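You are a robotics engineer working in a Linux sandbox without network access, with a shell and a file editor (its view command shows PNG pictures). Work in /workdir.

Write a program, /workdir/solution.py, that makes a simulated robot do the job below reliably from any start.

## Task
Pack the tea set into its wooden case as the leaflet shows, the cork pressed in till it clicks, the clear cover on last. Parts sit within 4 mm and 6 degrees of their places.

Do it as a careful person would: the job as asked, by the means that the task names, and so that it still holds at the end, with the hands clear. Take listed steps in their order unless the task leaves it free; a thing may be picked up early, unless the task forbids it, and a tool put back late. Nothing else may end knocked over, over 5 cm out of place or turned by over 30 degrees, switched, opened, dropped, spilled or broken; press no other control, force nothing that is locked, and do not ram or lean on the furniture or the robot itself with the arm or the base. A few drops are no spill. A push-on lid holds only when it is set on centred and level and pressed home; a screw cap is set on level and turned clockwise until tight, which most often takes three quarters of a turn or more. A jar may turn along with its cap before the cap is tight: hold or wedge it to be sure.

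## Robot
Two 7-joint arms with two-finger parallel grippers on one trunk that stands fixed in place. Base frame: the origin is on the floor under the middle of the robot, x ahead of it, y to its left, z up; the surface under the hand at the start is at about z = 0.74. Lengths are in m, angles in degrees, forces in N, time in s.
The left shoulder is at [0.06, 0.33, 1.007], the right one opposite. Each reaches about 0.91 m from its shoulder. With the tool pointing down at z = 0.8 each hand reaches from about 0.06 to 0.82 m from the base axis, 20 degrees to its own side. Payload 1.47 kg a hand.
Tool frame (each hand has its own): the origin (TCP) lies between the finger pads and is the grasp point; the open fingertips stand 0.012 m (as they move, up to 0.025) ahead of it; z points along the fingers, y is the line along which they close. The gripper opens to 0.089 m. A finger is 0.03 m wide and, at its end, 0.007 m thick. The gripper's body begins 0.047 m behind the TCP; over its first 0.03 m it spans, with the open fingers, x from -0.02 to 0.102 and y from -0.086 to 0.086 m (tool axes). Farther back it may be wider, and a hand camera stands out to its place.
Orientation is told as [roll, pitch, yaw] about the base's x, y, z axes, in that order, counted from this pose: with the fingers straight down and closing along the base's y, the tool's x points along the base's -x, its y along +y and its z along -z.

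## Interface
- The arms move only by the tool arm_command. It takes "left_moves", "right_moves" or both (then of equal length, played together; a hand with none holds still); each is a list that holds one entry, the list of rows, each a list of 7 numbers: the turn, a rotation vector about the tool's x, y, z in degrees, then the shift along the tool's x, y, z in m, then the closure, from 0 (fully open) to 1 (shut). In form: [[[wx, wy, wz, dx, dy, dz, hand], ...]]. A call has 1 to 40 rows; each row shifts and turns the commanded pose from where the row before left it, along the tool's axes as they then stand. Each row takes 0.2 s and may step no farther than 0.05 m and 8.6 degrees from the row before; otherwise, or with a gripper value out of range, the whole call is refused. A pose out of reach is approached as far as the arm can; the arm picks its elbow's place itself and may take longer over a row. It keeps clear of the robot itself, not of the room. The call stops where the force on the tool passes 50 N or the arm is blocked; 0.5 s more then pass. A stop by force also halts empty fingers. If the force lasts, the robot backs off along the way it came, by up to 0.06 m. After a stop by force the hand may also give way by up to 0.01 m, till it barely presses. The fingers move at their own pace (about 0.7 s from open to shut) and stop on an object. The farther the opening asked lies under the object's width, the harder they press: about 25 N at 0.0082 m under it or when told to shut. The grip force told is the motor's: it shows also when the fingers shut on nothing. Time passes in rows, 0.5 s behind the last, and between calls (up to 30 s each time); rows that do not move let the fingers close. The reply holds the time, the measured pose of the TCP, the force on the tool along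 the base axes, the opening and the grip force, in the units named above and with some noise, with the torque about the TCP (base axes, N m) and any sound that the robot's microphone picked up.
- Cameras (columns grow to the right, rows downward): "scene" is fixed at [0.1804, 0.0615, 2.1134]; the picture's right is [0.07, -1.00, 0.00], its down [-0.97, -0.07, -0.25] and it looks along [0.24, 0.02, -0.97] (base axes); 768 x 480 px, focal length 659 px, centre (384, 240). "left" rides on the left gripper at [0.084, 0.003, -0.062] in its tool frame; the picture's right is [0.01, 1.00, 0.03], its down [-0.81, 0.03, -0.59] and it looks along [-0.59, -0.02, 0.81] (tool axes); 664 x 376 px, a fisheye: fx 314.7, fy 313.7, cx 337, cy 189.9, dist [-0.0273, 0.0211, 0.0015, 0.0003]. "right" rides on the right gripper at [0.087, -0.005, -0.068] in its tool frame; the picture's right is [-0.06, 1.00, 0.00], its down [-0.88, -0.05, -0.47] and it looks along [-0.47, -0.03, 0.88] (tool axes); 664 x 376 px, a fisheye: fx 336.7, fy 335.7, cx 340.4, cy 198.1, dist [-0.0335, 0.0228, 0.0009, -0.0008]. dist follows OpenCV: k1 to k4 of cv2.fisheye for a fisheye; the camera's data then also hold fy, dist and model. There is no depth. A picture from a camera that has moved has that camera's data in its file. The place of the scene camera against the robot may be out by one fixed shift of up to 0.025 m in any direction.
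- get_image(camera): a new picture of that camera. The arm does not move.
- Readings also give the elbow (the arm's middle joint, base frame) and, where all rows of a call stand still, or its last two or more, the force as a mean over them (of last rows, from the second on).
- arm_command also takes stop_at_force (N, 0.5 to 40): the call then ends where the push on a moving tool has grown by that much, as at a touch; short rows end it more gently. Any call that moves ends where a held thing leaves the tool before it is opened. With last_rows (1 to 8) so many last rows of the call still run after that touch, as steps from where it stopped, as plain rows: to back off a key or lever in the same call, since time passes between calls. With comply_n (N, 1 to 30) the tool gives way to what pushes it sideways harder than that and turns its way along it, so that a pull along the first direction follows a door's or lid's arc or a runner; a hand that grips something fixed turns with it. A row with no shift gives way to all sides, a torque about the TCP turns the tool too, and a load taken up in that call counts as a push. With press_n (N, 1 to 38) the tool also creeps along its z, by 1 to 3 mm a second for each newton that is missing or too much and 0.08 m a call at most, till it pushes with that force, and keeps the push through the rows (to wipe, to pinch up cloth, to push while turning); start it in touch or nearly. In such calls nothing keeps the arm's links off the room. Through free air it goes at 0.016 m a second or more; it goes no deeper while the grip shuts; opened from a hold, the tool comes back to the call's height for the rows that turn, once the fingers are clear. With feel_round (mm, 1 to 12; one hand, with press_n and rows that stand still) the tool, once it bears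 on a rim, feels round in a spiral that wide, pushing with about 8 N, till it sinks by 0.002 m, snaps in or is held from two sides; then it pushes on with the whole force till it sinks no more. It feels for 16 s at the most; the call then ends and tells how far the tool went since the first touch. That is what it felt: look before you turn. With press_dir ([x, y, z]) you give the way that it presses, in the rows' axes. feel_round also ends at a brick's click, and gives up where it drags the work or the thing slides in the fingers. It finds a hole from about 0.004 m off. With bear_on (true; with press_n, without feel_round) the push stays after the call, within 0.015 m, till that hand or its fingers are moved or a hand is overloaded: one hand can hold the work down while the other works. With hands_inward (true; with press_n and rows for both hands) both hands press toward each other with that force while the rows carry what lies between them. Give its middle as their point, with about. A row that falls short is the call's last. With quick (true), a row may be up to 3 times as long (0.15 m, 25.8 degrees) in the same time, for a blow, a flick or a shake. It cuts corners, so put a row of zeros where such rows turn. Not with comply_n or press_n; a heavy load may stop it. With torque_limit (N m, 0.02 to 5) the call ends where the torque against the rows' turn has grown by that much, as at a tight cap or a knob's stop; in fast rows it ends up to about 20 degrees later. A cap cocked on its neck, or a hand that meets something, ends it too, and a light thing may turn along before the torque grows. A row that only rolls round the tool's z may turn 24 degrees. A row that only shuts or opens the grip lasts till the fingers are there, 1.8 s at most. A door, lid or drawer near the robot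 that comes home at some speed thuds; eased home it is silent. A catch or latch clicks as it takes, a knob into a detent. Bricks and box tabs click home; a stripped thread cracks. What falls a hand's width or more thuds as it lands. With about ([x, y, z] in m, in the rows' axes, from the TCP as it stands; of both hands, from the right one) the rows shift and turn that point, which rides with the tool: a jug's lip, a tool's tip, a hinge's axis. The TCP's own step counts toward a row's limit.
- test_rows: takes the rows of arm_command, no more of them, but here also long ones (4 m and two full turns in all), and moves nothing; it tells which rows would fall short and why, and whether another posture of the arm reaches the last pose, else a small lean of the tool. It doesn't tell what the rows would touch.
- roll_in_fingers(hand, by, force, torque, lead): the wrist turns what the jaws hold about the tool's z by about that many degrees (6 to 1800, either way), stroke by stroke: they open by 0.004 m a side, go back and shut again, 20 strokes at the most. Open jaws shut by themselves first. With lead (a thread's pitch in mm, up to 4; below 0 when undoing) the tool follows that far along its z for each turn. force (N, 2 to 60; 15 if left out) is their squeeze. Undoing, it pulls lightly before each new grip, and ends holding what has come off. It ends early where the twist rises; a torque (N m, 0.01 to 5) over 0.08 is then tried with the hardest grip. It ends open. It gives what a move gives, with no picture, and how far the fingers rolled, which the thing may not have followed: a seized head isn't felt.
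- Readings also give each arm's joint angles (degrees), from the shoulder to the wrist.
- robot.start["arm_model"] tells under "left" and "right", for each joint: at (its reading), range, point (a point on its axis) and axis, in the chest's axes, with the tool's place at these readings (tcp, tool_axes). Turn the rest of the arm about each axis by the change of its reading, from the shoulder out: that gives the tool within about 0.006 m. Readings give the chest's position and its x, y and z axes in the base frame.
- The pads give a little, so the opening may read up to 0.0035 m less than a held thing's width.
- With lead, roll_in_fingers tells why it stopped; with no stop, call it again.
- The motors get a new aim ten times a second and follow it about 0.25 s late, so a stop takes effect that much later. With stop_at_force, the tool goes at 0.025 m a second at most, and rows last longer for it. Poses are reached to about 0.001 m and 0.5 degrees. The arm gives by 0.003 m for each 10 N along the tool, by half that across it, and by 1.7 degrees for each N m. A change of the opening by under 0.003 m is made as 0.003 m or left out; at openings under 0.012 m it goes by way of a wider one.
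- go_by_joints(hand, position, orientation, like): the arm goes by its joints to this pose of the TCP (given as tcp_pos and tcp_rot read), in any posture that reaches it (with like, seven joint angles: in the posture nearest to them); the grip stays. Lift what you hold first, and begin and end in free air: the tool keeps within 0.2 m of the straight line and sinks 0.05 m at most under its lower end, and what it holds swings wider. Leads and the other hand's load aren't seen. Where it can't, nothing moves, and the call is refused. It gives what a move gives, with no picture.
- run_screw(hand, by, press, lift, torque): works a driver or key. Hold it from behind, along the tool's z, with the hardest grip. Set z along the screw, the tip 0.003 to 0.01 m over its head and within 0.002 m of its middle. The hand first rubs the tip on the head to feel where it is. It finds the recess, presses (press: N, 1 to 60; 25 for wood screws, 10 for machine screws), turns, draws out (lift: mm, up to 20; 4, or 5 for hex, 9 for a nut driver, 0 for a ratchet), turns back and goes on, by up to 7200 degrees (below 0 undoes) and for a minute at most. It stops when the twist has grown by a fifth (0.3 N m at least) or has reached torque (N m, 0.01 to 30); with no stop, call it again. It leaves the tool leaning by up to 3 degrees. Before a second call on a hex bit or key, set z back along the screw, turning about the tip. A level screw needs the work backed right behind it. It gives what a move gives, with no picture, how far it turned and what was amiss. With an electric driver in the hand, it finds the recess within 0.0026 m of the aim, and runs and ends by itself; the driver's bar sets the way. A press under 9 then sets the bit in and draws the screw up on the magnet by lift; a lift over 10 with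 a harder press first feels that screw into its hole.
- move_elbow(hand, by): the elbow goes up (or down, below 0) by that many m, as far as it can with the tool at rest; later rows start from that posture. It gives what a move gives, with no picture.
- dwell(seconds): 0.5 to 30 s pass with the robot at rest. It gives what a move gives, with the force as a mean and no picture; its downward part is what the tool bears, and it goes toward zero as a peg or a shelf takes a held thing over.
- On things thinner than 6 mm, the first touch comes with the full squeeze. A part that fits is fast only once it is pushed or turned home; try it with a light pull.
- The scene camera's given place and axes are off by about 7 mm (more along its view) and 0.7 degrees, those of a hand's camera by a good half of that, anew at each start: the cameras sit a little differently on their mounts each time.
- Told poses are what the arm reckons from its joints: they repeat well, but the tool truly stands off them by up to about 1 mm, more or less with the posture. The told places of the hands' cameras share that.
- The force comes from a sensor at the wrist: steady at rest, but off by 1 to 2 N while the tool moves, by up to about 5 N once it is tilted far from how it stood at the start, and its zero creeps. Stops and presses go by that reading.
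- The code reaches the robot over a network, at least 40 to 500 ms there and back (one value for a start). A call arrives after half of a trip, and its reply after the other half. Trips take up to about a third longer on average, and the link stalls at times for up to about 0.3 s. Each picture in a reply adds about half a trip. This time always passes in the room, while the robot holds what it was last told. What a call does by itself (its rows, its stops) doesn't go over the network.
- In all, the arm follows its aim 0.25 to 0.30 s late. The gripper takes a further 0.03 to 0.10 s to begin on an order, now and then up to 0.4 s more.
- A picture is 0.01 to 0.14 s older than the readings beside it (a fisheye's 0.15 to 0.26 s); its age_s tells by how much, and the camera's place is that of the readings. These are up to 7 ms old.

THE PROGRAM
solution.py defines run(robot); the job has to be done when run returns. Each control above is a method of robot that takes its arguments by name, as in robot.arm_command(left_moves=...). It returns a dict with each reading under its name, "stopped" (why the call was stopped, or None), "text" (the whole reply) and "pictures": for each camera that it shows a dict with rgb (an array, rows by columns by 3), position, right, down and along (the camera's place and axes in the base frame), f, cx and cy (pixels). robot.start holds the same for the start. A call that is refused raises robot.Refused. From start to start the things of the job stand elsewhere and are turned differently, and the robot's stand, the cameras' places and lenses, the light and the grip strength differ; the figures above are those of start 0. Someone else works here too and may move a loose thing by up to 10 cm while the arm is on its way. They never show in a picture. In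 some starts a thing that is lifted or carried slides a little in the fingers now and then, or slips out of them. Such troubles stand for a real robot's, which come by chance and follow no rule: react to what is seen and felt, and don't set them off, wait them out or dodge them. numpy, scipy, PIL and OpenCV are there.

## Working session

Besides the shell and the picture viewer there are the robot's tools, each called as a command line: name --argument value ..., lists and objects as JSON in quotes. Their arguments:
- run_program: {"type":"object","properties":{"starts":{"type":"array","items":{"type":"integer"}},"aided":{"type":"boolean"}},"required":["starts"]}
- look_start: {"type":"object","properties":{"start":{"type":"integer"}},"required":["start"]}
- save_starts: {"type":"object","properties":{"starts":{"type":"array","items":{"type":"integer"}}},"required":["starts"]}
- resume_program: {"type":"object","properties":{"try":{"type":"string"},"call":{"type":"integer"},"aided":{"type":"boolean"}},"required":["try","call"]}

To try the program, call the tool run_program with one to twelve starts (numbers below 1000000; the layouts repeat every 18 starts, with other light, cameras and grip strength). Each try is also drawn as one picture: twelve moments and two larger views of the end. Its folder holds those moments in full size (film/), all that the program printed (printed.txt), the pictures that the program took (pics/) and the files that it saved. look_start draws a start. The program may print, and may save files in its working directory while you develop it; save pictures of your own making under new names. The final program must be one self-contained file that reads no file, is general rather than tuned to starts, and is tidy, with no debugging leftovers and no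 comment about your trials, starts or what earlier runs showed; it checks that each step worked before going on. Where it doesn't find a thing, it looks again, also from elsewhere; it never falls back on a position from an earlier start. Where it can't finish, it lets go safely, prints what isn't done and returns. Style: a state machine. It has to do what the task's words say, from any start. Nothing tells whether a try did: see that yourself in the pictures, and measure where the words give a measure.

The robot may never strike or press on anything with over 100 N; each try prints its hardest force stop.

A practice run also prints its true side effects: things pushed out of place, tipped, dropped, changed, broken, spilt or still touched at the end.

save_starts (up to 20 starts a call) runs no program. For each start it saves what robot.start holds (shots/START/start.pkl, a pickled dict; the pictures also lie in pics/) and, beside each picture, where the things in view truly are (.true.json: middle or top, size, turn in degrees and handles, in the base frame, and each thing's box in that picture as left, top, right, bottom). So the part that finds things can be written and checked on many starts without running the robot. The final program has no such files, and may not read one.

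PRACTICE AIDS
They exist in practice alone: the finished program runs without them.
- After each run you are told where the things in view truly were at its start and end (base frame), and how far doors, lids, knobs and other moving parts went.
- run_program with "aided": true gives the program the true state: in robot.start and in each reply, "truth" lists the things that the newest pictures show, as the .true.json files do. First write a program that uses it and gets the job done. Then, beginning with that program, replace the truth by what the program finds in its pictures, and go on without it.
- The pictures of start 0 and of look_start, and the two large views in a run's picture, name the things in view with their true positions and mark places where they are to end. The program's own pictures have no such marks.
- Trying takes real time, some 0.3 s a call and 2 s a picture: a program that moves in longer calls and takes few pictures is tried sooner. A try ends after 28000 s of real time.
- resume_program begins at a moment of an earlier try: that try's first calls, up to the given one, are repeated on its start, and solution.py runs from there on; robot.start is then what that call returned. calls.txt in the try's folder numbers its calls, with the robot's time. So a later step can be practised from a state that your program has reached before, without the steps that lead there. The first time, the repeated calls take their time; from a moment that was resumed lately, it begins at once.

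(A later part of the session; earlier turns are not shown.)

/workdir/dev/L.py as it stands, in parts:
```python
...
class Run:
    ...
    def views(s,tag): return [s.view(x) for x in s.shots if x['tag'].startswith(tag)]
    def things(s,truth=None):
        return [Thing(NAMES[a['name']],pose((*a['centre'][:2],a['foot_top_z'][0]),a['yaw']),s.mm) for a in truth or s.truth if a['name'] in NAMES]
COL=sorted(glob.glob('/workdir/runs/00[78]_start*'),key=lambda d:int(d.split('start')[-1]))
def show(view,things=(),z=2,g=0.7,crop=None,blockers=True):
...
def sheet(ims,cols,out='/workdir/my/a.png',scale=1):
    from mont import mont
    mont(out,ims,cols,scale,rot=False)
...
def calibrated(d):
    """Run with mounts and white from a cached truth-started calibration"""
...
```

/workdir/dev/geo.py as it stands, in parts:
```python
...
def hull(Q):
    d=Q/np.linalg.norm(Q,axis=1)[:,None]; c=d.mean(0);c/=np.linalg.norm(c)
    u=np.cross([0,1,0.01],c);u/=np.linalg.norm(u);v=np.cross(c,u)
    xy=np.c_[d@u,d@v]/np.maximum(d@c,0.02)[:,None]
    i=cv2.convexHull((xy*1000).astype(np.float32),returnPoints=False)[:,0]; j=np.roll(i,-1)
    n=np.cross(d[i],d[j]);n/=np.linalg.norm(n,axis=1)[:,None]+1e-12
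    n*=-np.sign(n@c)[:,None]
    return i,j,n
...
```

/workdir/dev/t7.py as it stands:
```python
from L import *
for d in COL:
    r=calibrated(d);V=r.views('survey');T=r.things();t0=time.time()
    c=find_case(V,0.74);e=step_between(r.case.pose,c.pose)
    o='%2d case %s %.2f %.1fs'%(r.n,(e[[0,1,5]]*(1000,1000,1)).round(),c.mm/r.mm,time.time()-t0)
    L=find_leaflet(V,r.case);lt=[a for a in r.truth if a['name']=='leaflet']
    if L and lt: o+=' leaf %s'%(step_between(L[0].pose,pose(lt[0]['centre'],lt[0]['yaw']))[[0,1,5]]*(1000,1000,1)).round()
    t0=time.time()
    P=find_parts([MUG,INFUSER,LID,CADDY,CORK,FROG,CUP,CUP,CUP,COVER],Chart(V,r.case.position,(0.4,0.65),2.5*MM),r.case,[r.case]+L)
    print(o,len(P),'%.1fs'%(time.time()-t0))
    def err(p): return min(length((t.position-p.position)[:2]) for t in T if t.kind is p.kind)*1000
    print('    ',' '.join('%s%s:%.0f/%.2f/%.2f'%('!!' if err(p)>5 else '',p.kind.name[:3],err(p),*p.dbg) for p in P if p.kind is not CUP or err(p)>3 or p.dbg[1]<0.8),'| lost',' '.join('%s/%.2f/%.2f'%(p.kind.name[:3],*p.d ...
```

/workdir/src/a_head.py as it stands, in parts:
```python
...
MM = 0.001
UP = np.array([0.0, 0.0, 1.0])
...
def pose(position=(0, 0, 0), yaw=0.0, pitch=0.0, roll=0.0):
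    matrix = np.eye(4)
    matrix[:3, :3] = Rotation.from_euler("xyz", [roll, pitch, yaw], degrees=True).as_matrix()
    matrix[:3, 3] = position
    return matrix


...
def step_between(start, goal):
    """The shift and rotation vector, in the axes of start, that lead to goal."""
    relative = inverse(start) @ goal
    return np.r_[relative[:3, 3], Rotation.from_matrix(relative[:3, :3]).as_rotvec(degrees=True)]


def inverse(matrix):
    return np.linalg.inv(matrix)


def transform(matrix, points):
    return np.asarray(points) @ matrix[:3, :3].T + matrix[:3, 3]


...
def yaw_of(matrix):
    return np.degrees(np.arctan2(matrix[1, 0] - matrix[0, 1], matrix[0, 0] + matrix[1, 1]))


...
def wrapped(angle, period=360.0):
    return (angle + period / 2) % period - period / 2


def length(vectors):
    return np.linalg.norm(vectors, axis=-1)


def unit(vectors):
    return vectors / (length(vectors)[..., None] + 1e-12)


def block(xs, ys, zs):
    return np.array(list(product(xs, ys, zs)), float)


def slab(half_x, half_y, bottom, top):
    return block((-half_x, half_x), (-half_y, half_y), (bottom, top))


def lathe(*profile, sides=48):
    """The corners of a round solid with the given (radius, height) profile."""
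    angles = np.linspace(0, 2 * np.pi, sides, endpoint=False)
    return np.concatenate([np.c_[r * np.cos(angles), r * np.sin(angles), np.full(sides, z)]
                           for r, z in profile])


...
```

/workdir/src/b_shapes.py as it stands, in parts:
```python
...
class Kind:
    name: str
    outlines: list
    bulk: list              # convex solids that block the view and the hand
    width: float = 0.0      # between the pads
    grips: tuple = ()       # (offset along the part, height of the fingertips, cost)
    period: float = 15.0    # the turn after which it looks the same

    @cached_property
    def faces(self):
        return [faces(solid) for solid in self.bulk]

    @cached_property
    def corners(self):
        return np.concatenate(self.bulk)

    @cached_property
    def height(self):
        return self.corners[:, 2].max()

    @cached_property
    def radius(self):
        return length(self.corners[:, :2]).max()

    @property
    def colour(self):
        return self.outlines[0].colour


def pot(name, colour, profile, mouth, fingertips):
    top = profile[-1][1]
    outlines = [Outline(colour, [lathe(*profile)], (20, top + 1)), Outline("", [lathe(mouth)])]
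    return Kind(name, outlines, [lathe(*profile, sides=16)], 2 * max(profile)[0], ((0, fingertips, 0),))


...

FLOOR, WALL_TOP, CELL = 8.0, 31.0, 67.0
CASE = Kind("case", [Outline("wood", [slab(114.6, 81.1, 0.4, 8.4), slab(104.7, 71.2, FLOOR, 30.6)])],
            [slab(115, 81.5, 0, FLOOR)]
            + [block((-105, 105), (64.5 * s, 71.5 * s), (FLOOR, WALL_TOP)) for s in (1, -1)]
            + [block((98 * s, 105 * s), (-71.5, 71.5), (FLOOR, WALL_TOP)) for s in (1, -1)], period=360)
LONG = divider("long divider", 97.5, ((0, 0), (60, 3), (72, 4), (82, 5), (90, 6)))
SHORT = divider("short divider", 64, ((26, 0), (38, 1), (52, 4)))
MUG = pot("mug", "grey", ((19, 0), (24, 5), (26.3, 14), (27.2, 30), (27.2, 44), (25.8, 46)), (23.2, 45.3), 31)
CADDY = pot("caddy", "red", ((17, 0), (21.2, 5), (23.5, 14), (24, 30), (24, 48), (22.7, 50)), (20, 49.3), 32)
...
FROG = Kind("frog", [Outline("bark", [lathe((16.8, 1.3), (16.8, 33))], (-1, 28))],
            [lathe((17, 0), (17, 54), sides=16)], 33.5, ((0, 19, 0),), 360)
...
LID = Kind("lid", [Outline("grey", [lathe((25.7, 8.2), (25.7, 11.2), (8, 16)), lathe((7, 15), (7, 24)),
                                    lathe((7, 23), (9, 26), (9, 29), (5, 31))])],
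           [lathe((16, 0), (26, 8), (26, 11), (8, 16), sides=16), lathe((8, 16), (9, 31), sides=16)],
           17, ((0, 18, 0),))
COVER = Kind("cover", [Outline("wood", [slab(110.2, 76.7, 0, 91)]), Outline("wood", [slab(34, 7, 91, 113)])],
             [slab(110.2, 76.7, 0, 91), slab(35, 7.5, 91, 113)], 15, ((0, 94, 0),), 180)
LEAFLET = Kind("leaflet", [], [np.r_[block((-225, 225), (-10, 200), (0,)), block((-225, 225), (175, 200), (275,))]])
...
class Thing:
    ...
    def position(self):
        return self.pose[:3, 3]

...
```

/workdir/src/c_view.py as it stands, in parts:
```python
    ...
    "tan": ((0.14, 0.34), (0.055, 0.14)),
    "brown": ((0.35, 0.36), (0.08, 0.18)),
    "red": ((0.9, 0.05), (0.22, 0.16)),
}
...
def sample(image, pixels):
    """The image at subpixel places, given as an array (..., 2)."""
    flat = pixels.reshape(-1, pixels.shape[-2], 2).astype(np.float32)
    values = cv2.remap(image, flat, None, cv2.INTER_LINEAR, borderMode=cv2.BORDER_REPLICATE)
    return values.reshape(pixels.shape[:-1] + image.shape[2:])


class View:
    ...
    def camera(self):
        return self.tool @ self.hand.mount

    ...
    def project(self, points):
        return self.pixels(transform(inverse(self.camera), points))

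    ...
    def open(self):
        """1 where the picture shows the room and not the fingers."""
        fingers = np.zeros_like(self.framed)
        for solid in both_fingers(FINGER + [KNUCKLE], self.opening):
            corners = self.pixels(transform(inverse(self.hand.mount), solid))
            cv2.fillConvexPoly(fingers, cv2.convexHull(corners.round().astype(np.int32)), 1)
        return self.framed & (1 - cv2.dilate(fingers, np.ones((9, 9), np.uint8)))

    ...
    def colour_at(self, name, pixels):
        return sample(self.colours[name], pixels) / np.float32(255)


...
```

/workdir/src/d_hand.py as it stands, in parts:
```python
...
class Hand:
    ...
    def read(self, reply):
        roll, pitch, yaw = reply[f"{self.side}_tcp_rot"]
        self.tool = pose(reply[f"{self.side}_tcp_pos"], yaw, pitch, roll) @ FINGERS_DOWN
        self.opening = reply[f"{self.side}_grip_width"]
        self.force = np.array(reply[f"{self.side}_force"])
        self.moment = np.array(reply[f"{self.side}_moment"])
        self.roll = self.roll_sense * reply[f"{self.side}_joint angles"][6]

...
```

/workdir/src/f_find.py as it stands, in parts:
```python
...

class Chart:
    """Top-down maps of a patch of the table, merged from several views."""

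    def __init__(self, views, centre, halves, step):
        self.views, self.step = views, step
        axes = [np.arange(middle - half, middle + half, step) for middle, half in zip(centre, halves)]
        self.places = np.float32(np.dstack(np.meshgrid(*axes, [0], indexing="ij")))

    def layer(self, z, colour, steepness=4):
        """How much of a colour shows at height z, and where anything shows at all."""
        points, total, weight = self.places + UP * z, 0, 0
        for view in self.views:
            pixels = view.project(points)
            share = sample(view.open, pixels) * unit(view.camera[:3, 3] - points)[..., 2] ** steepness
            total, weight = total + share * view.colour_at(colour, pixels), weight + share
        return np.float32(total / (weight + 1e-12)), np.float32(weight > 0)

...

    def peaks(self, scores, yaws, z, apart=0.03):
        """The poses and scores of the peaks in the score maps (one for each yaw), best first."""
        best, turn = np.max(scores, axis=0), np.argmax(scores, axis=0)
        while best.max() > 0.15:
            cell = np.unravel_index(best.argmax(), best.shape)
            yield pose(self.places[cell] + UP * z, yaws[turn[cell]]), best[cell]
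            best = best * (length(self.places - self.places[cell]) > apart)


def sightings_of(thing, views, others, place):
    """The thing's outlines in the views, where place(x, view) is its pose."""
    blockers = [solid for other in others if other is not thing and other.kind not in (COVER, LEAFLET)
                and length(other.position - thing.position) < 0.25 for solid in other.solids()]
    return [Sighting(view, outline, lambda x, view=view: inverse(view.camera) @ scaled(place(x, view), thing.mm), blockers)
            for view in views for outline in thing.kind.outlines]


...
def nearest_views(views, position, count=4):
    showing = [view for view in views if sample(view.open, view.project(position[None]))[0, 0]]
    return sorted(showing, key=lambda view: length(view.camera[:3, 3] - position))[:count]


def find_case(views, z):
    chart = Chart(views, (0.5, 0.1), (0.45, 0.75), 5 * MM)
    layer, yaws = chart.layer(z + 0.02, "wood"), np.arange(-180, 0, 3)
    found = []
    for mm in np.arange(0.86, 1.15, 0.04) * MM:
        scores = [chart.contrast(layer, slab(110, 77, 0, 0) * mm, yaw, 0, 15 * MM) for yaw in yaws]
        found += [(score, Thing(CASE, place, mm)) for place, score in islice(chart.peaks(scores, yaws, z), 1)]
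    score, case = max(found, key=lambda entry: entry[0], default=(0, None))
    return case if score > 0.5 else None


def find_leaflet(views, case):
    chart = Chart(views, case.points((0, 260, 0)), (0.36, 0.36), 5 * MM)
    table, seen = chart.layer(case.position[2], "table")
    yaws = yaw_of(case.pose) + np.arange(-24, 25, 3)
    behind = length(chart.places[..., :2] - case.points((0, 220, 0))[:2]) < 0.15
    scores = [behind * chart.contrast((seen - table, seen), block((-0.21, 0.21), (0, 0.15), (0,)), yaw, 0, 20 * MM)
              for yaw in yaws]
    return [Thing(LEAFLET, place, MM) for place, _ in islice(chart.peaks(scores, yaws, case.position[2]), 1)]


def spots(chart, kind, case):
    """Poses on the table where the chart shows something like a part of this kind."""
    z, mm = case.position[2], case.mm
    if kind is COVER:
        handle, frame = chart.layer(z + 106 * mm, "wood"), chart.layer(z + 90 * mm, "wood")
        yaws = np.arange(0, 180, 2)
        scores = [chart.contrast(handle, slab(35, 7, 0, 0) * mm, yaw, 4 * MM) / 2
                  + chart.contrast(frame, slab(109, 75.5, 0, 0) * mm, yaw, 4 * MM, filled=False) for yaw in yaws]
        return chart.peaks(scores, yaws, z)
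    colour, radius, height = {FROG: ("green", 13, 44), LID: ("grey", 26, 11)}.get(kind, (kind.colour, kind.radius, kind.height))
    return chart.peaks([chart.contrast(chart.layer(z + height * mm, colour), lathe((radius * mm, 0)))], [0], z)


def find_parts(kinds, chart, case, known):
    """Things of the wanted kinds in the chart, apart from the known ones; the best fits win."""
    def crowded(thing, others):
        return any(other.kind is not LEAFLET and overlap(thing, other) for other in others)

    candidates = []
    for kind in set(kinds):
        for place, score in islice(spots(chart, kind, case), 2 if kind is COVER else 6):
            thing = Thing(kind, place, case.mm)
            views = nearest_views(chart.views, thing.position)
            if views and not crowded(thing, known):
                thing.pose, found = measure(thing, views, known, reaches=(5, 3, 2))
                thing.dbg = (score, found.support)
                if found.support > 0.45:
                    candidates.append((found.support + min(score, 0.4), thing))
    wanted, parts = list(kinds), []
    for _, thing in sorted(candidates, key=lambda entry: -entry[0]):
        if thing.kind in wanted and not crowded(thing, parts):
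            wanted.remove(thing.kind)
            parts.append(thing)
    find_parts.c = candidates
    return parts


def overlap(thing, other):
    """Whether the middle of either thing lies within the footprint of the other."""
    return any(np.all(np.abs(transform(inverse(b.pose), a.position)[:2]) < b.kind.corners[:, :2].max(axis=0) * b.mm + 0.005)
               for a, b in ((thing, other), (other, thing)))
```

```bash
cd /workdir && sed -i 's/view.project(position\[None\]))\[0, 0\]\]/view.project(position[None]))[0]]/' src/f_find.py && cd dev && python3 t7.py
```

```text
 0 case [ 1. -7.  1.] 1.08 6.2s leaf [-1. 97. -1.] 10 7.7s
     cad:1/0.61/0.99 inf:1/0.74/0.99 lid:1/0.78/0.98 cor:0/0.79/0.96 fro:1/0.76/0.95 mug:1/0.63/0.92 cov:0/1.25/0.89 | lost inf/0.65/0.62
 1 case [-2. -4.  2.] 1.06 6.2s leaf [ 3. 95.  1.] 10 6.6s
     cad:1/0.72/1.00 inf:1/0.74/1.00 lid:0/0.80/0.99 mug:1/0.61/0.96 cor:0/0.77/0.95 fro:1/0.75/0.93 cov:1/1.13/0.87 | lost lid/0.50/0.59 lid/0.41/0.53
 2 case [-3. -8. -2.] 1.10 6.1s leaf [ -3. 102.  -7.] 10 7.8s
     lid:0/0.85/1.00 cad:1/0.65/1.00 inf:1/0.77/1.00 cor:1/0.71/0.97 mug:1/0.72/0.97 cov:1/1.18/0.95 fro:0/0.78/0.92 | lost cor/0.38/0.57
 3 case [ 1. -4. -1.] 1.07 6.2s leaf [-0. 94. -0.] 10 7.0s
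     lid:1/0.80/1.00 inf:0/0.81/1.00 cad:0/0.73/0.99 mug:0/0.74/0.99 cov:1/1.26/0.95 cor:1/0.79/0.95 fro:0/0.79/0.89 | lost inf/0.72/0.64
 4 case [ 3.  1. -1.] 1.06 6.2s leaf [-0. 93. -1.] 10 6.9s
     lid:0/0.86/1.00 mug:1/0.69/1.00 inf:1/0.87/0.99 cad:1/0.45/0.99 cor:1/0.74/0.96 cov:1/0.91/0.88 fro:1/0.77/0.82 | lost inf/0.62/0.59 cov/0.50/0.52
 5 case [-1. -2. -0.] 1.06 6.1s leaf [  1. 100.  -2.] 10 6.8s
     lid:1/0.79/1.00 inf:1/0.84/1.00 fro:1/0.74/0.99 mug:1/0.57/0.98 cad:2/0.57/0.98 cor:1/0.78/0.96 cov:0/1.22/0.91 | lost lid/0.49/0.55 cor/0.44/0.55
 6 case [ 2. -6.  3.] 1.06 6.2s leaf [ 1. 94. -0.] 10 6.9s
     lid:1/0.86/1.00 inf:1/0.85/0.99 mug:0/0.60/0.99 cad:0/0.55/0.98 fro:1/0.75/0.96 cov:1/1.21/0.93 cor:0/0.79/0.92 | lost inf/0.56/0.60 cov/0.63/0.51
 7 case [1. 0. 0.] 1.11 6.3s leaf [ 3. 93. -1.] 10 7.1s
     lid:0/0.71/1.00 inf:0/0.47/0.99 cad:1/0.43/0.97 cor:1/0.82/0.96 cov:1/1.03/0.88 fro:0/0.77/0.87 !!mug:371/0.42/0.54 | lost inf/0.57/0.60
 8 case [-1.  0. -2.] 1.08 6.5s 10 7.3s
     inf:0/0.80/1.00 lid:1/0.46/0.99 cad:1/0.68/0.98 mug:0/0.64/0.97 cor:1/0.81/0.95 cov:1/1.03/0.93 fro:1/0.60/0.90 | lost lid/0.50/0.57
 9 case [ 2. -1. -1.] 1.05 6.3s leaf [ 3. 92.  0.] 10 7.3s
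     lid:1/0.85/1.00 inf:1/0.86/0.99 cad:1/0.49/0.98 cor:0/0.85/0.92 fro:1/0.77/0.89 cov:1/1.24/0.88 mug:4/0.32/0.58 | lost lid/0.42/0.55 lid/0.37/0.63
10 case [ 3. -2. -1.] 1.05 6.4s leaf [ 2. 96. -2.] 10 6.8s
     lid:1/0.74/1.00 cad:1/0.61/0.99 mug:0/0.65/0.98 inf:1/0.69/0.98 cov:0/1.26/0.97 cor:1/0.82/0.96 fro:1/0.72/0.89 | lost lid/0.48/0.52
11 case [ 1.  0. -1.] 1.05 6.4s leaf [-2. 96. -2.] 10 7.5s
     lid:1/0.86/1.00 cad:0/0.67/1.00 inf:0/0.86/1.00 fro:1/0.84/0.95 mug:1/0.65/0.95 cor:0/0.81/0.88 cov:1/1.19/0.82 | lost lid/0.57/0.64 inf/0.62/0.58
12 case [-2. -0. -2.] 1.10 6.3s leaf [-3. 93.  1.] 10 7.5s
     inf:1/0.86/0.99 lid:1/0.80/0.99 mug:1/0.59/0.97 cad:0/0.68/0.97 cor:0/0.79/0.93 cov:0/1.19/0.93 fro:0/0.77/0.91 | lost lid/0.50/0.64 inf/0.55/0.62 fro/0.22/0.62
14 case [-3. -2. -1.] 1.08 6.0s leaf [116. -69. -71.] 10 8.0s
     lid:1/0.86/1.00 inf:1/0.84/0.99 cor:2/0.83/0.94 cad:1/0.75/0.94 mug:1/0.67/0.92 fro:1/0.76/0.92 cov:1/1.16/0.82 | lost inf/0.66/0.69
17 case [1. 2. 1.] 1.06 6.3s leaf [ 5. 93. -1.] 10 8.0s
     lid:1/0.80/1.00 inf:1/0.78/1.00 mug:1/0.58/0.98 cad:1/0.69/0.98 cor:1/0.81/0.95 fro:1/0.75/0.92 cov:1/1.22/0.89 | lost lid/0.40/0.67 inf/0.56/0.63 inf/0.38/0.67
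```

```bash
cd /workdir/dev && cat > t8.py <<'E'
from L import *
ims=[]
for d in (COL[7],COL[9]):
    r=calibrated(d);V=r.views('survey');T=r.things()
    print([t.position for t in T if t.kind is MUG])
    t=[t for t in T if t.kind is MUG][0]
    for v in nearest_views(V,t.position): ims.append(show(v,[t],z=2,crop=(300,260)))
sheet(ims,4)
E
python3 t8.py
```

```text
[array([ 0.533, -0.088,  0.743])]
[array([ 0.345, -0.266,  0.747])]
```

View /workdir/my/a.png

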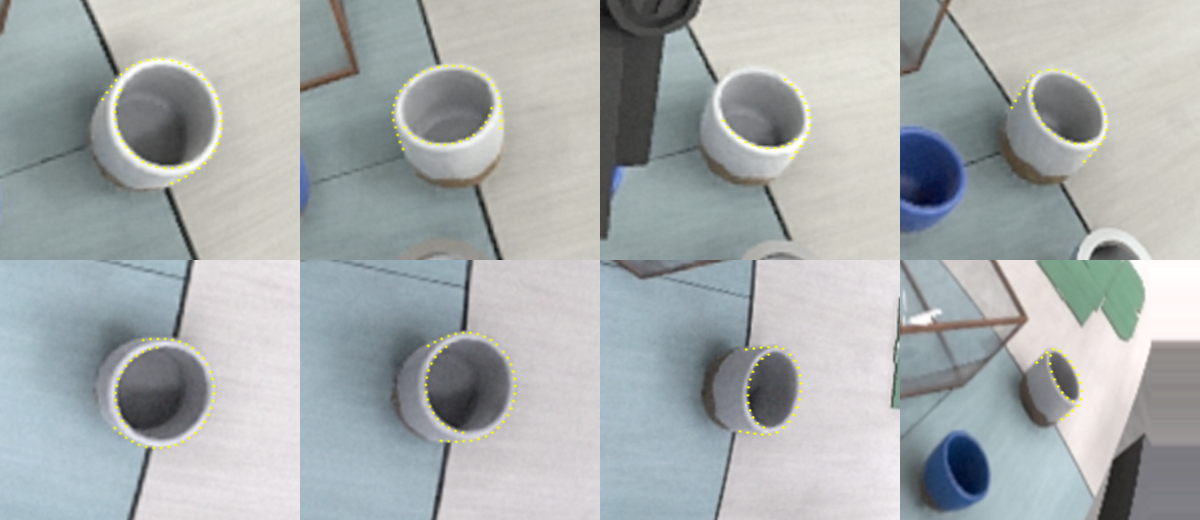

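```bash
cd /workdir && python3 - <<'E'
p='src/f_find.py';s=open(p).read()
a=s.index('    def layer(');b=s.index('    def peaks(')
s=s[:a]+'''    def merged(self, z, values):
        """The mean over the views of values(view, pixels) at height z; steep views count most."""
        points, total, weight = self.places + UP * z, 0, 0
        for view in self.views:
            pixels = view.project(points)
            share = sample(view.open, pixels) * unit(view.camera[:3, 3] - points)[..., 2] ** 4
            total, weight = total + share * values(view, pixels), weight + share
        return total / (weight + 1e-12)

    def colour(self, z, name):
        return self.merged(z, lambda view, pixels: view.colour_at(name, pixels))

    def edges(self, z):
        def clear_edges(view, pixels):
            edges = edge_field(np.float32(sample(view.rgb, pixels)))
            return edges / (np.abs(edges) + 20)
        return self.merged(z, clear_edges)

    def footprint(self, corners, yaw=0.0, grown=0.0):
        """A small map that is 1 under the corners' hull."""
        cells = transform(pose(yaw=yaw), corners)[:, :2] / self.step
        half = int(np.abs(cells).max() + 0.025 / self.step)
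        planes = ConvexHull(cells).equations
        outside = (np.moveaxis(np.mgrid[-half:half + 1, -half:half + 1], 0, 2) @ planes[:, :2].T + planes[:, 2]).max(axis=2)
        return np.float32(np.clip(0.5 + grown / self.step - outside, 0, 1))

    def share(self, colour, corners, yaw=0.0):
        """At each place, how much of the footprint has the colour."""
        return correlated(colour, self.footprint(corners, yaw))

    def contrast(self, colour, corners, yaw=0.0, band=12 * MM):
        """At each place, how much more colour lies within the footprint than around it."""
        around = self.footprint(corners, yaw, band) - self.footprint(corners, yaw, 2 * MM)
        return self.share(colour, corners, yaw) - correlated(colour, around)

    def rim(self, edges, corners, yaw=0.0):
        """At each place, how well the edges follow the footprint's outline."""
        return correlated(edges, edge_field(self.footprint(corners, yaw)))

'''+s[b:]
s=s.replace('class Chart:','''def edge_field(image):
    """Edges as complex numbers: the square of their strength, at twice their angle."""
    image = cv2.GaussianBlur(image, (0, 0), 0.7)
    down, right = np.gradient(np.atleast_3d(image), axis=(0, 1))
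    return ((down + 1j * right) ** 2).sum(axis=2)


def correlated(image, kernel):
    return sum(cv2.filter2D(np.float32(part(image)), -1, np.float32(part(kernel)), borderType=cv2.BORDER_CONSTANT)
               for part in (np.real, np.imag) if part(kernel).any()) / np.abs(kernel).sum()


class Chart:''')
a=s.index('def find_case(');b=s.index('def find_parts(')
s=s[:a]+'''def find_case(views, z):
    chart = Chart(views, (0.5, 0.1), (0.45, 0.75), 6 * MM)
    wood, yaws = chart.colour(z + 0.02, "wood"), np.arange(-180, 0, 3)
    found = []
    for mm in np.arange(0.88, 1.13, 0.04) * MM:
        scores = [chart.contrast(wood, slab(116, 80, 0, 0) * mm, yaw) for yaw in yaws]
        found += [(score, Thing(CASE, place, mm)) for place, score in islice(chart.peaks(scores, yaws, z), 1)]
    score, case = max(found, key=lambda entry: entry[0], default=(0, None))
    find_case.s = score
    return case if score > 0.5 else None


def find_leaflet(views, case):
    z, middle = case.position[2], case.points((0, 220, 0))
    chart = Chart(views, middle, (0.4, 0.4), 6 * MM)
    table, yaws = chart.colour(z, "table"), yaw_of(case.pose) + np.arange(-24, 25, 3)
    behind = length(chart.places[..., :2] - middle[:2]) < 0.15
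    scores = [behind * chart.contrast(-table, block((-0.21, 0.21), (0, 0.1), (0,)), yaw, 20 * MM) for yaw in yaws]
    return [Thing(LEAFLET, place, MM) for place, _ in islice(chart.peaks(scores, yaws, z), 1)]


def spots(chart, kind, case):
    """Poses on the table where the chart shows something like a part of this kind."""
    z, mm, yaws = case.position[2], case.mm, [0]
    if kind is COVER:
        handle, frame, yaws = chart.colour(z + 106 * mm, "wood"), chart.edges(z + 90 * mm), np.arange(0, 180, 2)
        scores = [chart.contrast(handle, slab(35, 7, 0, 0) * mm, yaw) / 3
                  + chart.rim(frame, slab(109, 75.5, 0, 0) * mm, yaw) for yaw in yaws]
    elif kind is FROG:
        scores = [chart.contrast(chart.colour(z + 44 * mm, "green"), lathe((13 * mm, 0)))]
    else:
        level, disc = z + (11 if kind is LID else kind.height - 1) * mm, lathe((kind.radius * mm, 0))
        scores = [chart.rim(chart.edges(level), disc) * np.sqrt(np.abs(chart.share(chart.colour(level, kind.colour), disc)))]
    return chart.peaks(scores, yaws, z)


'''+s[b:]
s=s.replace("found.support + min(score, 0.4)","found.support + min(score, 0.6) / 2")
open(p,'w').write(s)
E
cd dev; sed -i "s/c.mm\/r.mm,time.time()-t0)/c.mm\/r.mm,time.time()-t0)+' %.2f'%find_case.s/; s/p.dbg\[1\]>0.5))/p.dbg[1]>0.6))/" t7.py; python3 t7.py
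```

```text
 0 case [ 1. -5.  1.] 1.06 3.0s 0.85 leaf [ 3. 98. -1.] 10 6.7s
     cad:1/0.77/0.99 lid:1/0.79/0.98 inf:1/0.58/0.99 cor:0/0.88/0.96 fro:1/0.83/0.95 mug:1/0.66/0.92 cov:0/1.14/0.88 | lost lid/0.52/0.62 inf/0.73/0.62
 1 case [ 2. -3.  2.] 1.04 3.1s 0.82 leaf [ 2. 97.  1.] 10 6.7s
     cad:1/0.83/1.00 inf:1/0.63/1.00 lid:0/0.83/0.99 mug:1/0.82/0.96 cor:0/0.90/0.95 fro:1/0.82/0.93 cov:1/1.05/0.87 | lost cor/0.42/0.62
 2 case [-5. -5. -2.] 1.08 3.1s 0.77 leaf [ 4. 99. -7.] 10 7.0s
     lid:0/0.90/1.00 cad:1/0.83/1.00 inf:1/0.70/1.00 cor:1/0.91/0.97 mug:1/0.82/0.97 cov:1/1.05/0.95 fro:0/0.85/0.92 | lost cor/0.29/0.62 inf/0.84/0.64
 3 case [ 1. -4. -1.] 1.05 2.9s 0.83 leaf [ 4. 92. -0.] 10 6.7s
     lid:1/0.89/1.00 inf:0/0.89/1.00 cad:0/0.83/0.99 mug:0/0.86/0.99 cov:1/1.09/0.95 cor:1/0.94/0.95 fro:0/0.86/0.89 | lost inf/0.84/0.65
 4 case [ 3.  2. -1.] 1.04 3.0s 0.87 leaf [-3. 94. -1.] 10 6.5s
     lid:0/0.90/1.00 mug:1/0.84/1.00 inf:1/0.80/0.99 cad:1/0.71/0.99 cor:1/0.89/0.96 cov:1/0.92/0.88 fro:1/0.84/0.82 | lost 
 5 case [-2. -2. -0.] 1.05 2.8s 0.81 leaf [  0. 100.  -2.] 10 6.5s
     lid:1/0.87/1.00 inf:1/0.70/1.00 fro:1/0.83/0.99 mug:1/0.81/0.98 cad:2/0.75/0.98 cor:1/0.93/0.95 cov:0/1.12/0.91 | lost 
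 6 case [ 3. -8. -0.] 1.04 2.8s 0.79 leaf [-0. 98. -0.] 10 6.4s
     lid:1/0.89/1.00 inf:1/0.72/0.99 mug:0/0.78/0.99 cad:0/0.75/0.98 fro:1/0.82/0.96 cov:1/1.12/0.93 cor:0/0.92/0.92 | lost inf/0.79/0.61
 7 case [-0. -4.  0.] 1.05 2.9s 0.85 leaf [ 3. 94. -1.] 10 6.5s
     lid:0/0.84/1.00 inf:0/0.66/0.99 mug:1/0.71/0.98 cad:1/0.68/0.97 cor:1/0.92/0.96 cov:1/1.08/0.88 fro:0/0.84/0.87 | lost cor/0.31/0.63 inf/0.71/0.61
 8 case [-5. -2.  1.] 1.06 2.9s 0.77 10 6.5s
     inf:0/0.64/1.00 lid:1/0.67/0.99 cad:1/0.81/0.98 mug:0/0.75/0.97 cor:1/0.90/0.95 cov:1/1.05/0.93 fro:1/0.66/0.90 | lost inf/0.78/0.61
 9 case [ 3.  0. -1.] 1.03 2.9s 0.80 leaf [ 1. 92.  0.] 10 6.9s
     lid:1/0.84/1.00 inf:1/0.75/0.99 cad:1/0.67/0.98 cor:0/0.92/0.92 fro:1/0.83/0.89 cov:1/1.18/0.88 mug:1/0.71/0.75 | lost lid/0.64/0.62
10 case [ 4. -2. -1.] 1.04 2.8s 0.88 leaf [-0. 98.  1.] 10 6.4s
     lid:1/0.84/1.00 cad:1/0.80/0.99 mug:0/0.74/0.98 inf:1/0.66/0.98 cov:0/1.14/0.97 cor:1/0.90/0.96 fro:1/0.81/0.89 | lost 
11 case [ 4.  0. -1.] 1.03 3.0s 0.86 leaf [-3. 94. -2.] 10 6.7s
     lid:1/0.85/1.00 cad:0/0.82/1.00 inf:0/0.80/1.00 fro:1/0.88/0.95 mug:1/0.75/0.95 cor:0/0.89/0.88 cov:1/1.12/0.82 | lost lid/0.53/0.63
12 case [-3. -1.  1.] 1.04 3.0s 0.84 leaf [-2. 97.  1.] 10 6.9s
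     inf:1/0.74/0.99 lid:1/0.85/0.99 mug:1/0.77/0.97 cad:0/0.81/0.97 cor:0/0.88/0.93 cov:0/1.06/0.93 fro:0/0.85/0.91 | lost inf/0.76/0.64 inf/0.28/0.60 fro/0.25/0.61
14 case [-5.  0. -1.] 1.06 3.1s 0.61 leaf [ 103. -117.  -77.] 10 6.8s
     lid:1/0.90/1.00 inf:1/0.84/0.99 cor:2/0.89/0.94 cad:1/0.86/0.94 mug:1/0.78/0.92 fro:1/0.82/0.92 cov:1/1.04/0.83 | lost inf/0.78/0.69
17 case [ 0.  2. -2.] 1.04 3.0s 0.88 leaf [ 3. 95. -1.] 10 6.6s
     lid:1/0.87/1.00 inf:1/0.76/1.00 mug:1/0.73/0.98 cad:1/0.84/0.98 cor:1/0.92/0.95 fro:1/0.83/0.92 cov:1/1.08/0.89 | lost cor/0.30/0.67 inf/0.77/0.62 inf/0.35/0.63
```

```bash
cd /workdir && sed -i 's/"brown": ((0.35, 0.36), (0.08, 0.18))/"brown": ((0.37, 0.35), (0.095, 0.18))/; s/"red": ((0.9, 0.05), (0.22, 0.16))/"red": ((0.9, 0.05), (0.2, 0.15))/' src/c_view.py && cd dev && cat > t9.py <<'E'
from L import *
ims=[]
for d in [COL[i] for i in eval(sys.argv[1])]:
    r=calibrated(d);T=r.things();D=[t for t in T if t.kind in (LONG,SHORT)];c=np.mean([t.position for t in D],0)
    for V in (r.views('survey'),r.views('part long')+r.views('part short')):
        ch=Chart(V,c,(0.125,0.125),1.0*MM);z=r.case.position[2]+34*r.mm
        ims.append(np.clip(np.dstack([ch.merged(z,lambda v,p:sample(v.rgb,p)[...,k]) for k in (2,1,0)])*1.3,0,255).astype(np.uint8)[::-1,::-1])
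    ims.append((np.dstack([ch.colour(z,'tan')]*3)*255).astype(np.uint8)[::-1,::-1])
sheet(ims,6)
E
python3 t9.py "(0,1,4,7,10,12,13,14)"
```

```text
(no output)
```

View /workdir/my/a.png

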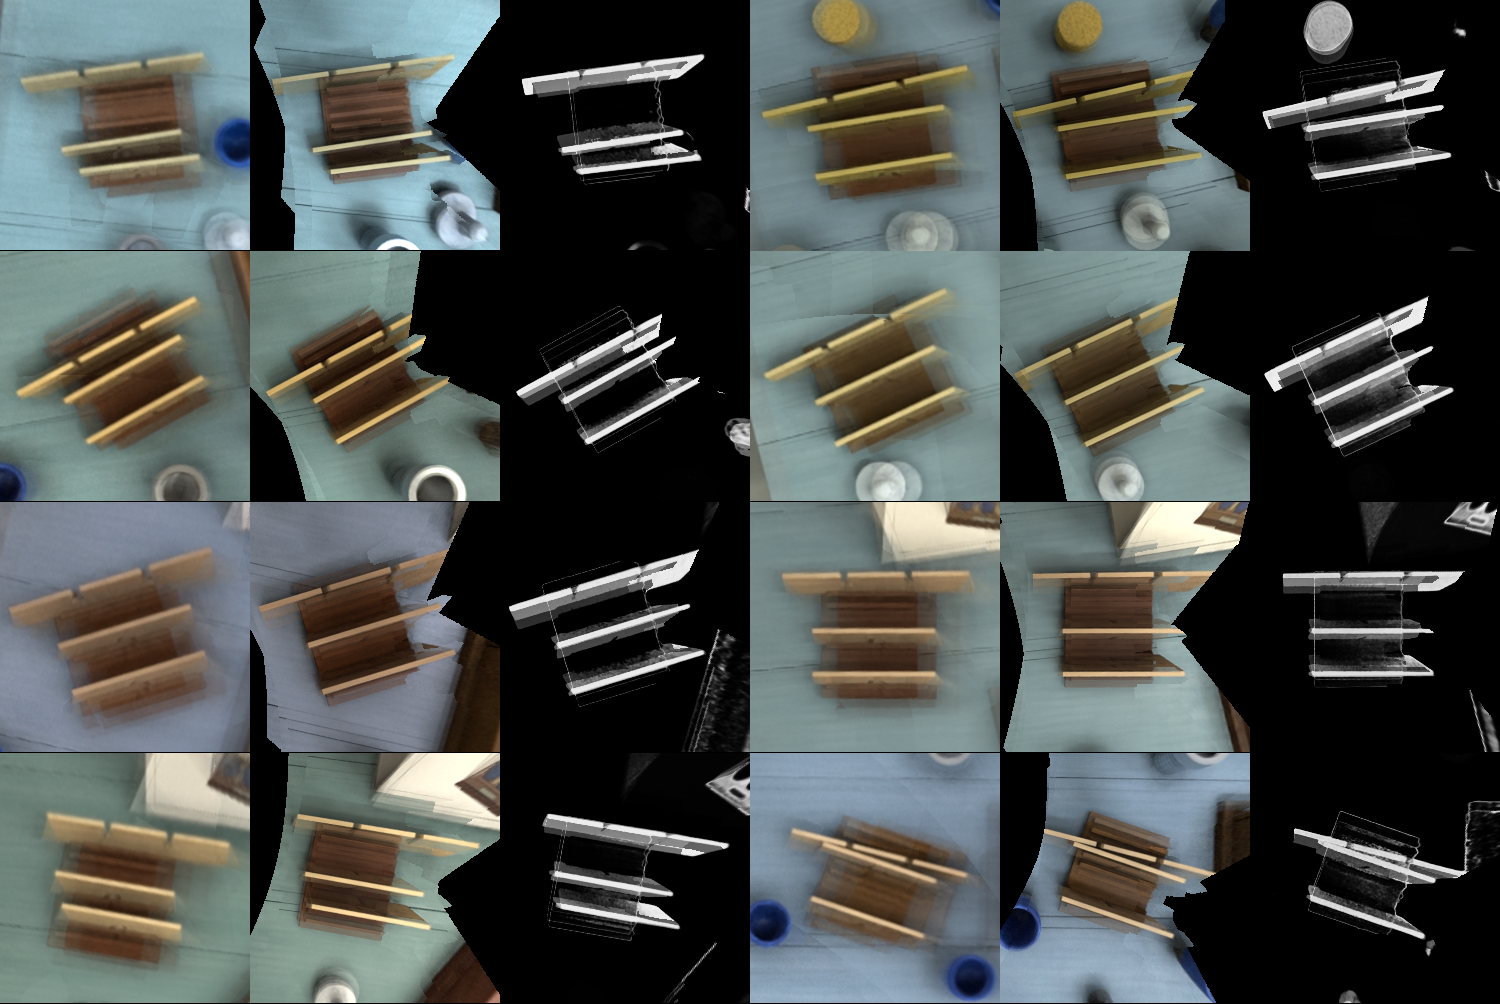

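```bash
cd /workdir && python3 - <<'E'
p='src/f_find.py';s=open(p).read()
a=s.index('    def peaks(');b=s.index('def sightings_of(')
s=s[:a]+'''    def peaks(self, scores, yaws, z, apart=(0.03, 0.03)):
        """The poses and scores of the peaks in the score maps (one for each yaw), best first."""
        best, turn = np.max(scores, axis=0), np.argmax(scores, axis=0)
        while best.max() > 0.15:
            cell = np.unravel_index(best.argmax(), best.shape)
            place = pose(self.places[cell] + UP * z, yaws[turn[cell]])
            yield place, best[cell]
            best = best * (np.abs(transform(inverse(place), self.places)[..., :2]) > apart).any(axis=2)


'''+s[b:]
s=s.replace('''    elif kind is FROG:
''','''    elif kind in DIVIDERS:
        z, top = z + GROOVE * mm, z + (GROOVE + kind.height) * mm
        tan, yaws = chart.colour(top, "tan"), np.arange(0, 180, 5)
        scores = [chart.contrast(tan, kind.corners * (mm, 2 * mm, 0), yaw) for yaw in yaws]
        for place, _ in islice(chart.peaks(scores, yaws, z), 1):
            chart = Chart(chart.views, place[:3, 3], (0.17, 0.17), 1.25 * MM)
            tan, edges, yaws = chart.colour(top, "tan"), chart.edges(top), yaw_of(place) + np.arange(-20, 20, 0.8)
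            scores = [chart.rim(edges, kind.corners * mm, yaw) * chart.share(tan, kind.corners * mm, yaw) ** 2
                      for yaw in yaws]
    elif kind is FROG:
''')
s=s.replace("    return chart.peaks(scores, yaws, z)\n","    return chart.peaks(scores, yaws, z, kind.halves * mm + 2 * MM)\n")
s=s.replace("b.kind.corners[:, :2].max(axis=0) * b.mm + 0.005","b.kind.halves * b.mm + 2 * MM")
s=s.replace("key=lambda entry: -entry[0]):","key=lambda entry: (entry[1].kind is SHORT, -entry[0])):")
s=s.replace("2 if kind is COVER else 6","2 if kind in (COVER, LONG) else 7")
s=s.replace("slab(116, 80, 0, 0) * mm, yaw)","slab(120, 85, 0, 0) * mm, yaw)").replace("score > 0.5 else None","score > 0.4 else None")
open(p,'w').write(s)
p='src/b_shapes.py';s=open(p).read()
s=s.replace('''    @cached_property
    def radius''','''    @cached_property
    def halves(self):
        return self.corners[:, :2].max(axis=0)

    @cached_property
    def radius''')
s=s.replace("FLOOR, WALL_TOP, CELL = 8.0, 31.0, 67.0","FLOOR, WALL_TOP, CELL = 8.0, 31.0, 67.0\nGROOVE = 6.0                # how high the dividers stand in their rest")
s=s.replace("MUG = pot(","DIVIDERS = (LONG, SHORT)\nMUG = pot(")
open(p,'w').write(s)
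E
cd dev; cat > t10.py <<'E'
from L import *
for d in COL:
    r=calibrated(d);V=r.views('survey');T=r.things();t0=time.time()
    P=find_parts([LONG,SHORT,SHORT],Chart(V,r.case.position,(0.4,0.65),2.5*MM),r.case,[r.case])
    def err(p):
        t=min((t for t in T if t.kind is p.kind),key=lambda t:length(t.position-p.position));e=step_between(t.pose,p.pose)
        return np.r_[e[:2]*1000,wrapped(e[5],180)].round(1)
    print(r.n,'%.1fs'%(time.time()-t0),' '.join('%s:%s/%.2f/%.2f'%(p.kind.name[:3],err(p),*p.dbg) for p in P),'| lost',' '.join('%s/%.2f/%.2f'%(p.kind.name[:1],*p.dbg) for _,p in find_parts.c if p not in P and not any(overlap(p,q) for q in P)))
E
python3 t10.py
```

```text
0 3.9s lon:[-0.1  0.7  0. ]/0.52/0.97 sho:[-0.1 -0.7 -0.4]/0.75/1.00 sho:[ 0.8 -0.5 -0.1]/0.76/0.99 | lost 
1 4.0s lon:[-0.1  0.4 -0.1]/0.62/0.97 sho:[ 0.  -0.6  0. ]/0.76/1.00 sho:[-0.6 -0.5  0.1]/0.75/1.00 | lost 
2 3.7s lon:[0.9 0.5 0.1]/0.66/0.97 sho:[-0.8  0.4 -0.4]/0.79/1.00 sho:[ 1.3 -0.3 -0.4]/0.73/1.00 | lost 
3 3.7s lon:[-0.1  0.5 -0.5]/0.50/0.96 sho:[-0.4 -0.6  0.1]/0.75/1.00 sho:[-0.4  0.  -0.3]/0.74/1.00 | lost 
4 3.5s lon:[-0.4  0.6  0.1]/0.67/0.96 sho:[-0.5 -0.7  0.1]/0.76/1.00 sho:[-0.4 -0.4  0.1]/0.79/0.99 | lost 
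5 3.9s lon:[ 0.9 -0.9 -0. ]/0.59/0.98 sho:[-0.7  0.5 -0.5]/0.72/0.99 sho:[-1.   1.  -0.1]/0.73/0.99 | lost 
6 4.0s lon:[-0.4  0.1  0.3]/0.57/0.96 sho:[ 0.2 -0.6 -0.2]/0.74/0.99 sho:[ 0.7 -0.2 -0.6]/0.78/0.99 | lost s/0.48/0.48
7 3.7s lon:[ 0.9 -0.3  0.2]/0.62/0.99 sho:[-0.7 -0.2  0.2]/0.81/1.00 sho:[-0.5 -0.5  0.2]/0.79/0.99 | lost 
8 4.0s lon:[ 0.2 -0.5  0.1]/0.60/0.98 sho:[-0.5 -0.5  0.1]/0.75/1.00 sho:[-0.7 -0.2  0.1]/0.73/0.99 | lost 
9 4.1s lon:[-0.2  0.7 -0.6]/0.58/0.97 sho:[0.2 0.8 0.2]/0.79/1.00 sho:[-0.4  0.6 -0.5]/0.77/1.00 | lost s/0.44/0.86
10 4.1s lon:[-0.2  0.2 -0.1]/0.36/0.94 sho:[-0.2 -0.7 -0.2]/0.59/0.99 sho:[ 0.3  0.2 -0.1]/0.58/0.99 | lost 
11 4.2s lon:[ 0.9  0.4 -0.1]/0.54/0.98 sho:[-1.  -0.5 -0.2]/0.64/1.00 sho:[ 0.   0.3 -0.2]/0.60/1.00 | lost l/0.35/0.86 s/0.36/0.85 s/0.31/0.88
12 4.3s lon:[ 0.  -0.4 -0.2]/0.42/0.97 sho:[-0.1 -0.3 -0. ]/0.63/1.00 sho:[ 0.1 -0.4 -0. ]/0.60/0.99 | lost s/0.45/0.86
14 4.3s lon:[ 0.6  0.8 -0.3]/0.48/0.97 sho:[-0.2 -1.4 -0.3]/0.73/1.00 sho:[ 0.2 -1.1 -0.1]/0.74/0.99 | lost s/0.32/0.88
17 4.2s lon:[ 0.8  0.5 -0.5]/0.53/0.98 sho:[-0.7 -0.4  0.1]/0.62/1.00 sho:[-1.2  0.2  0.8]/0.63/0.97 | lost 
```

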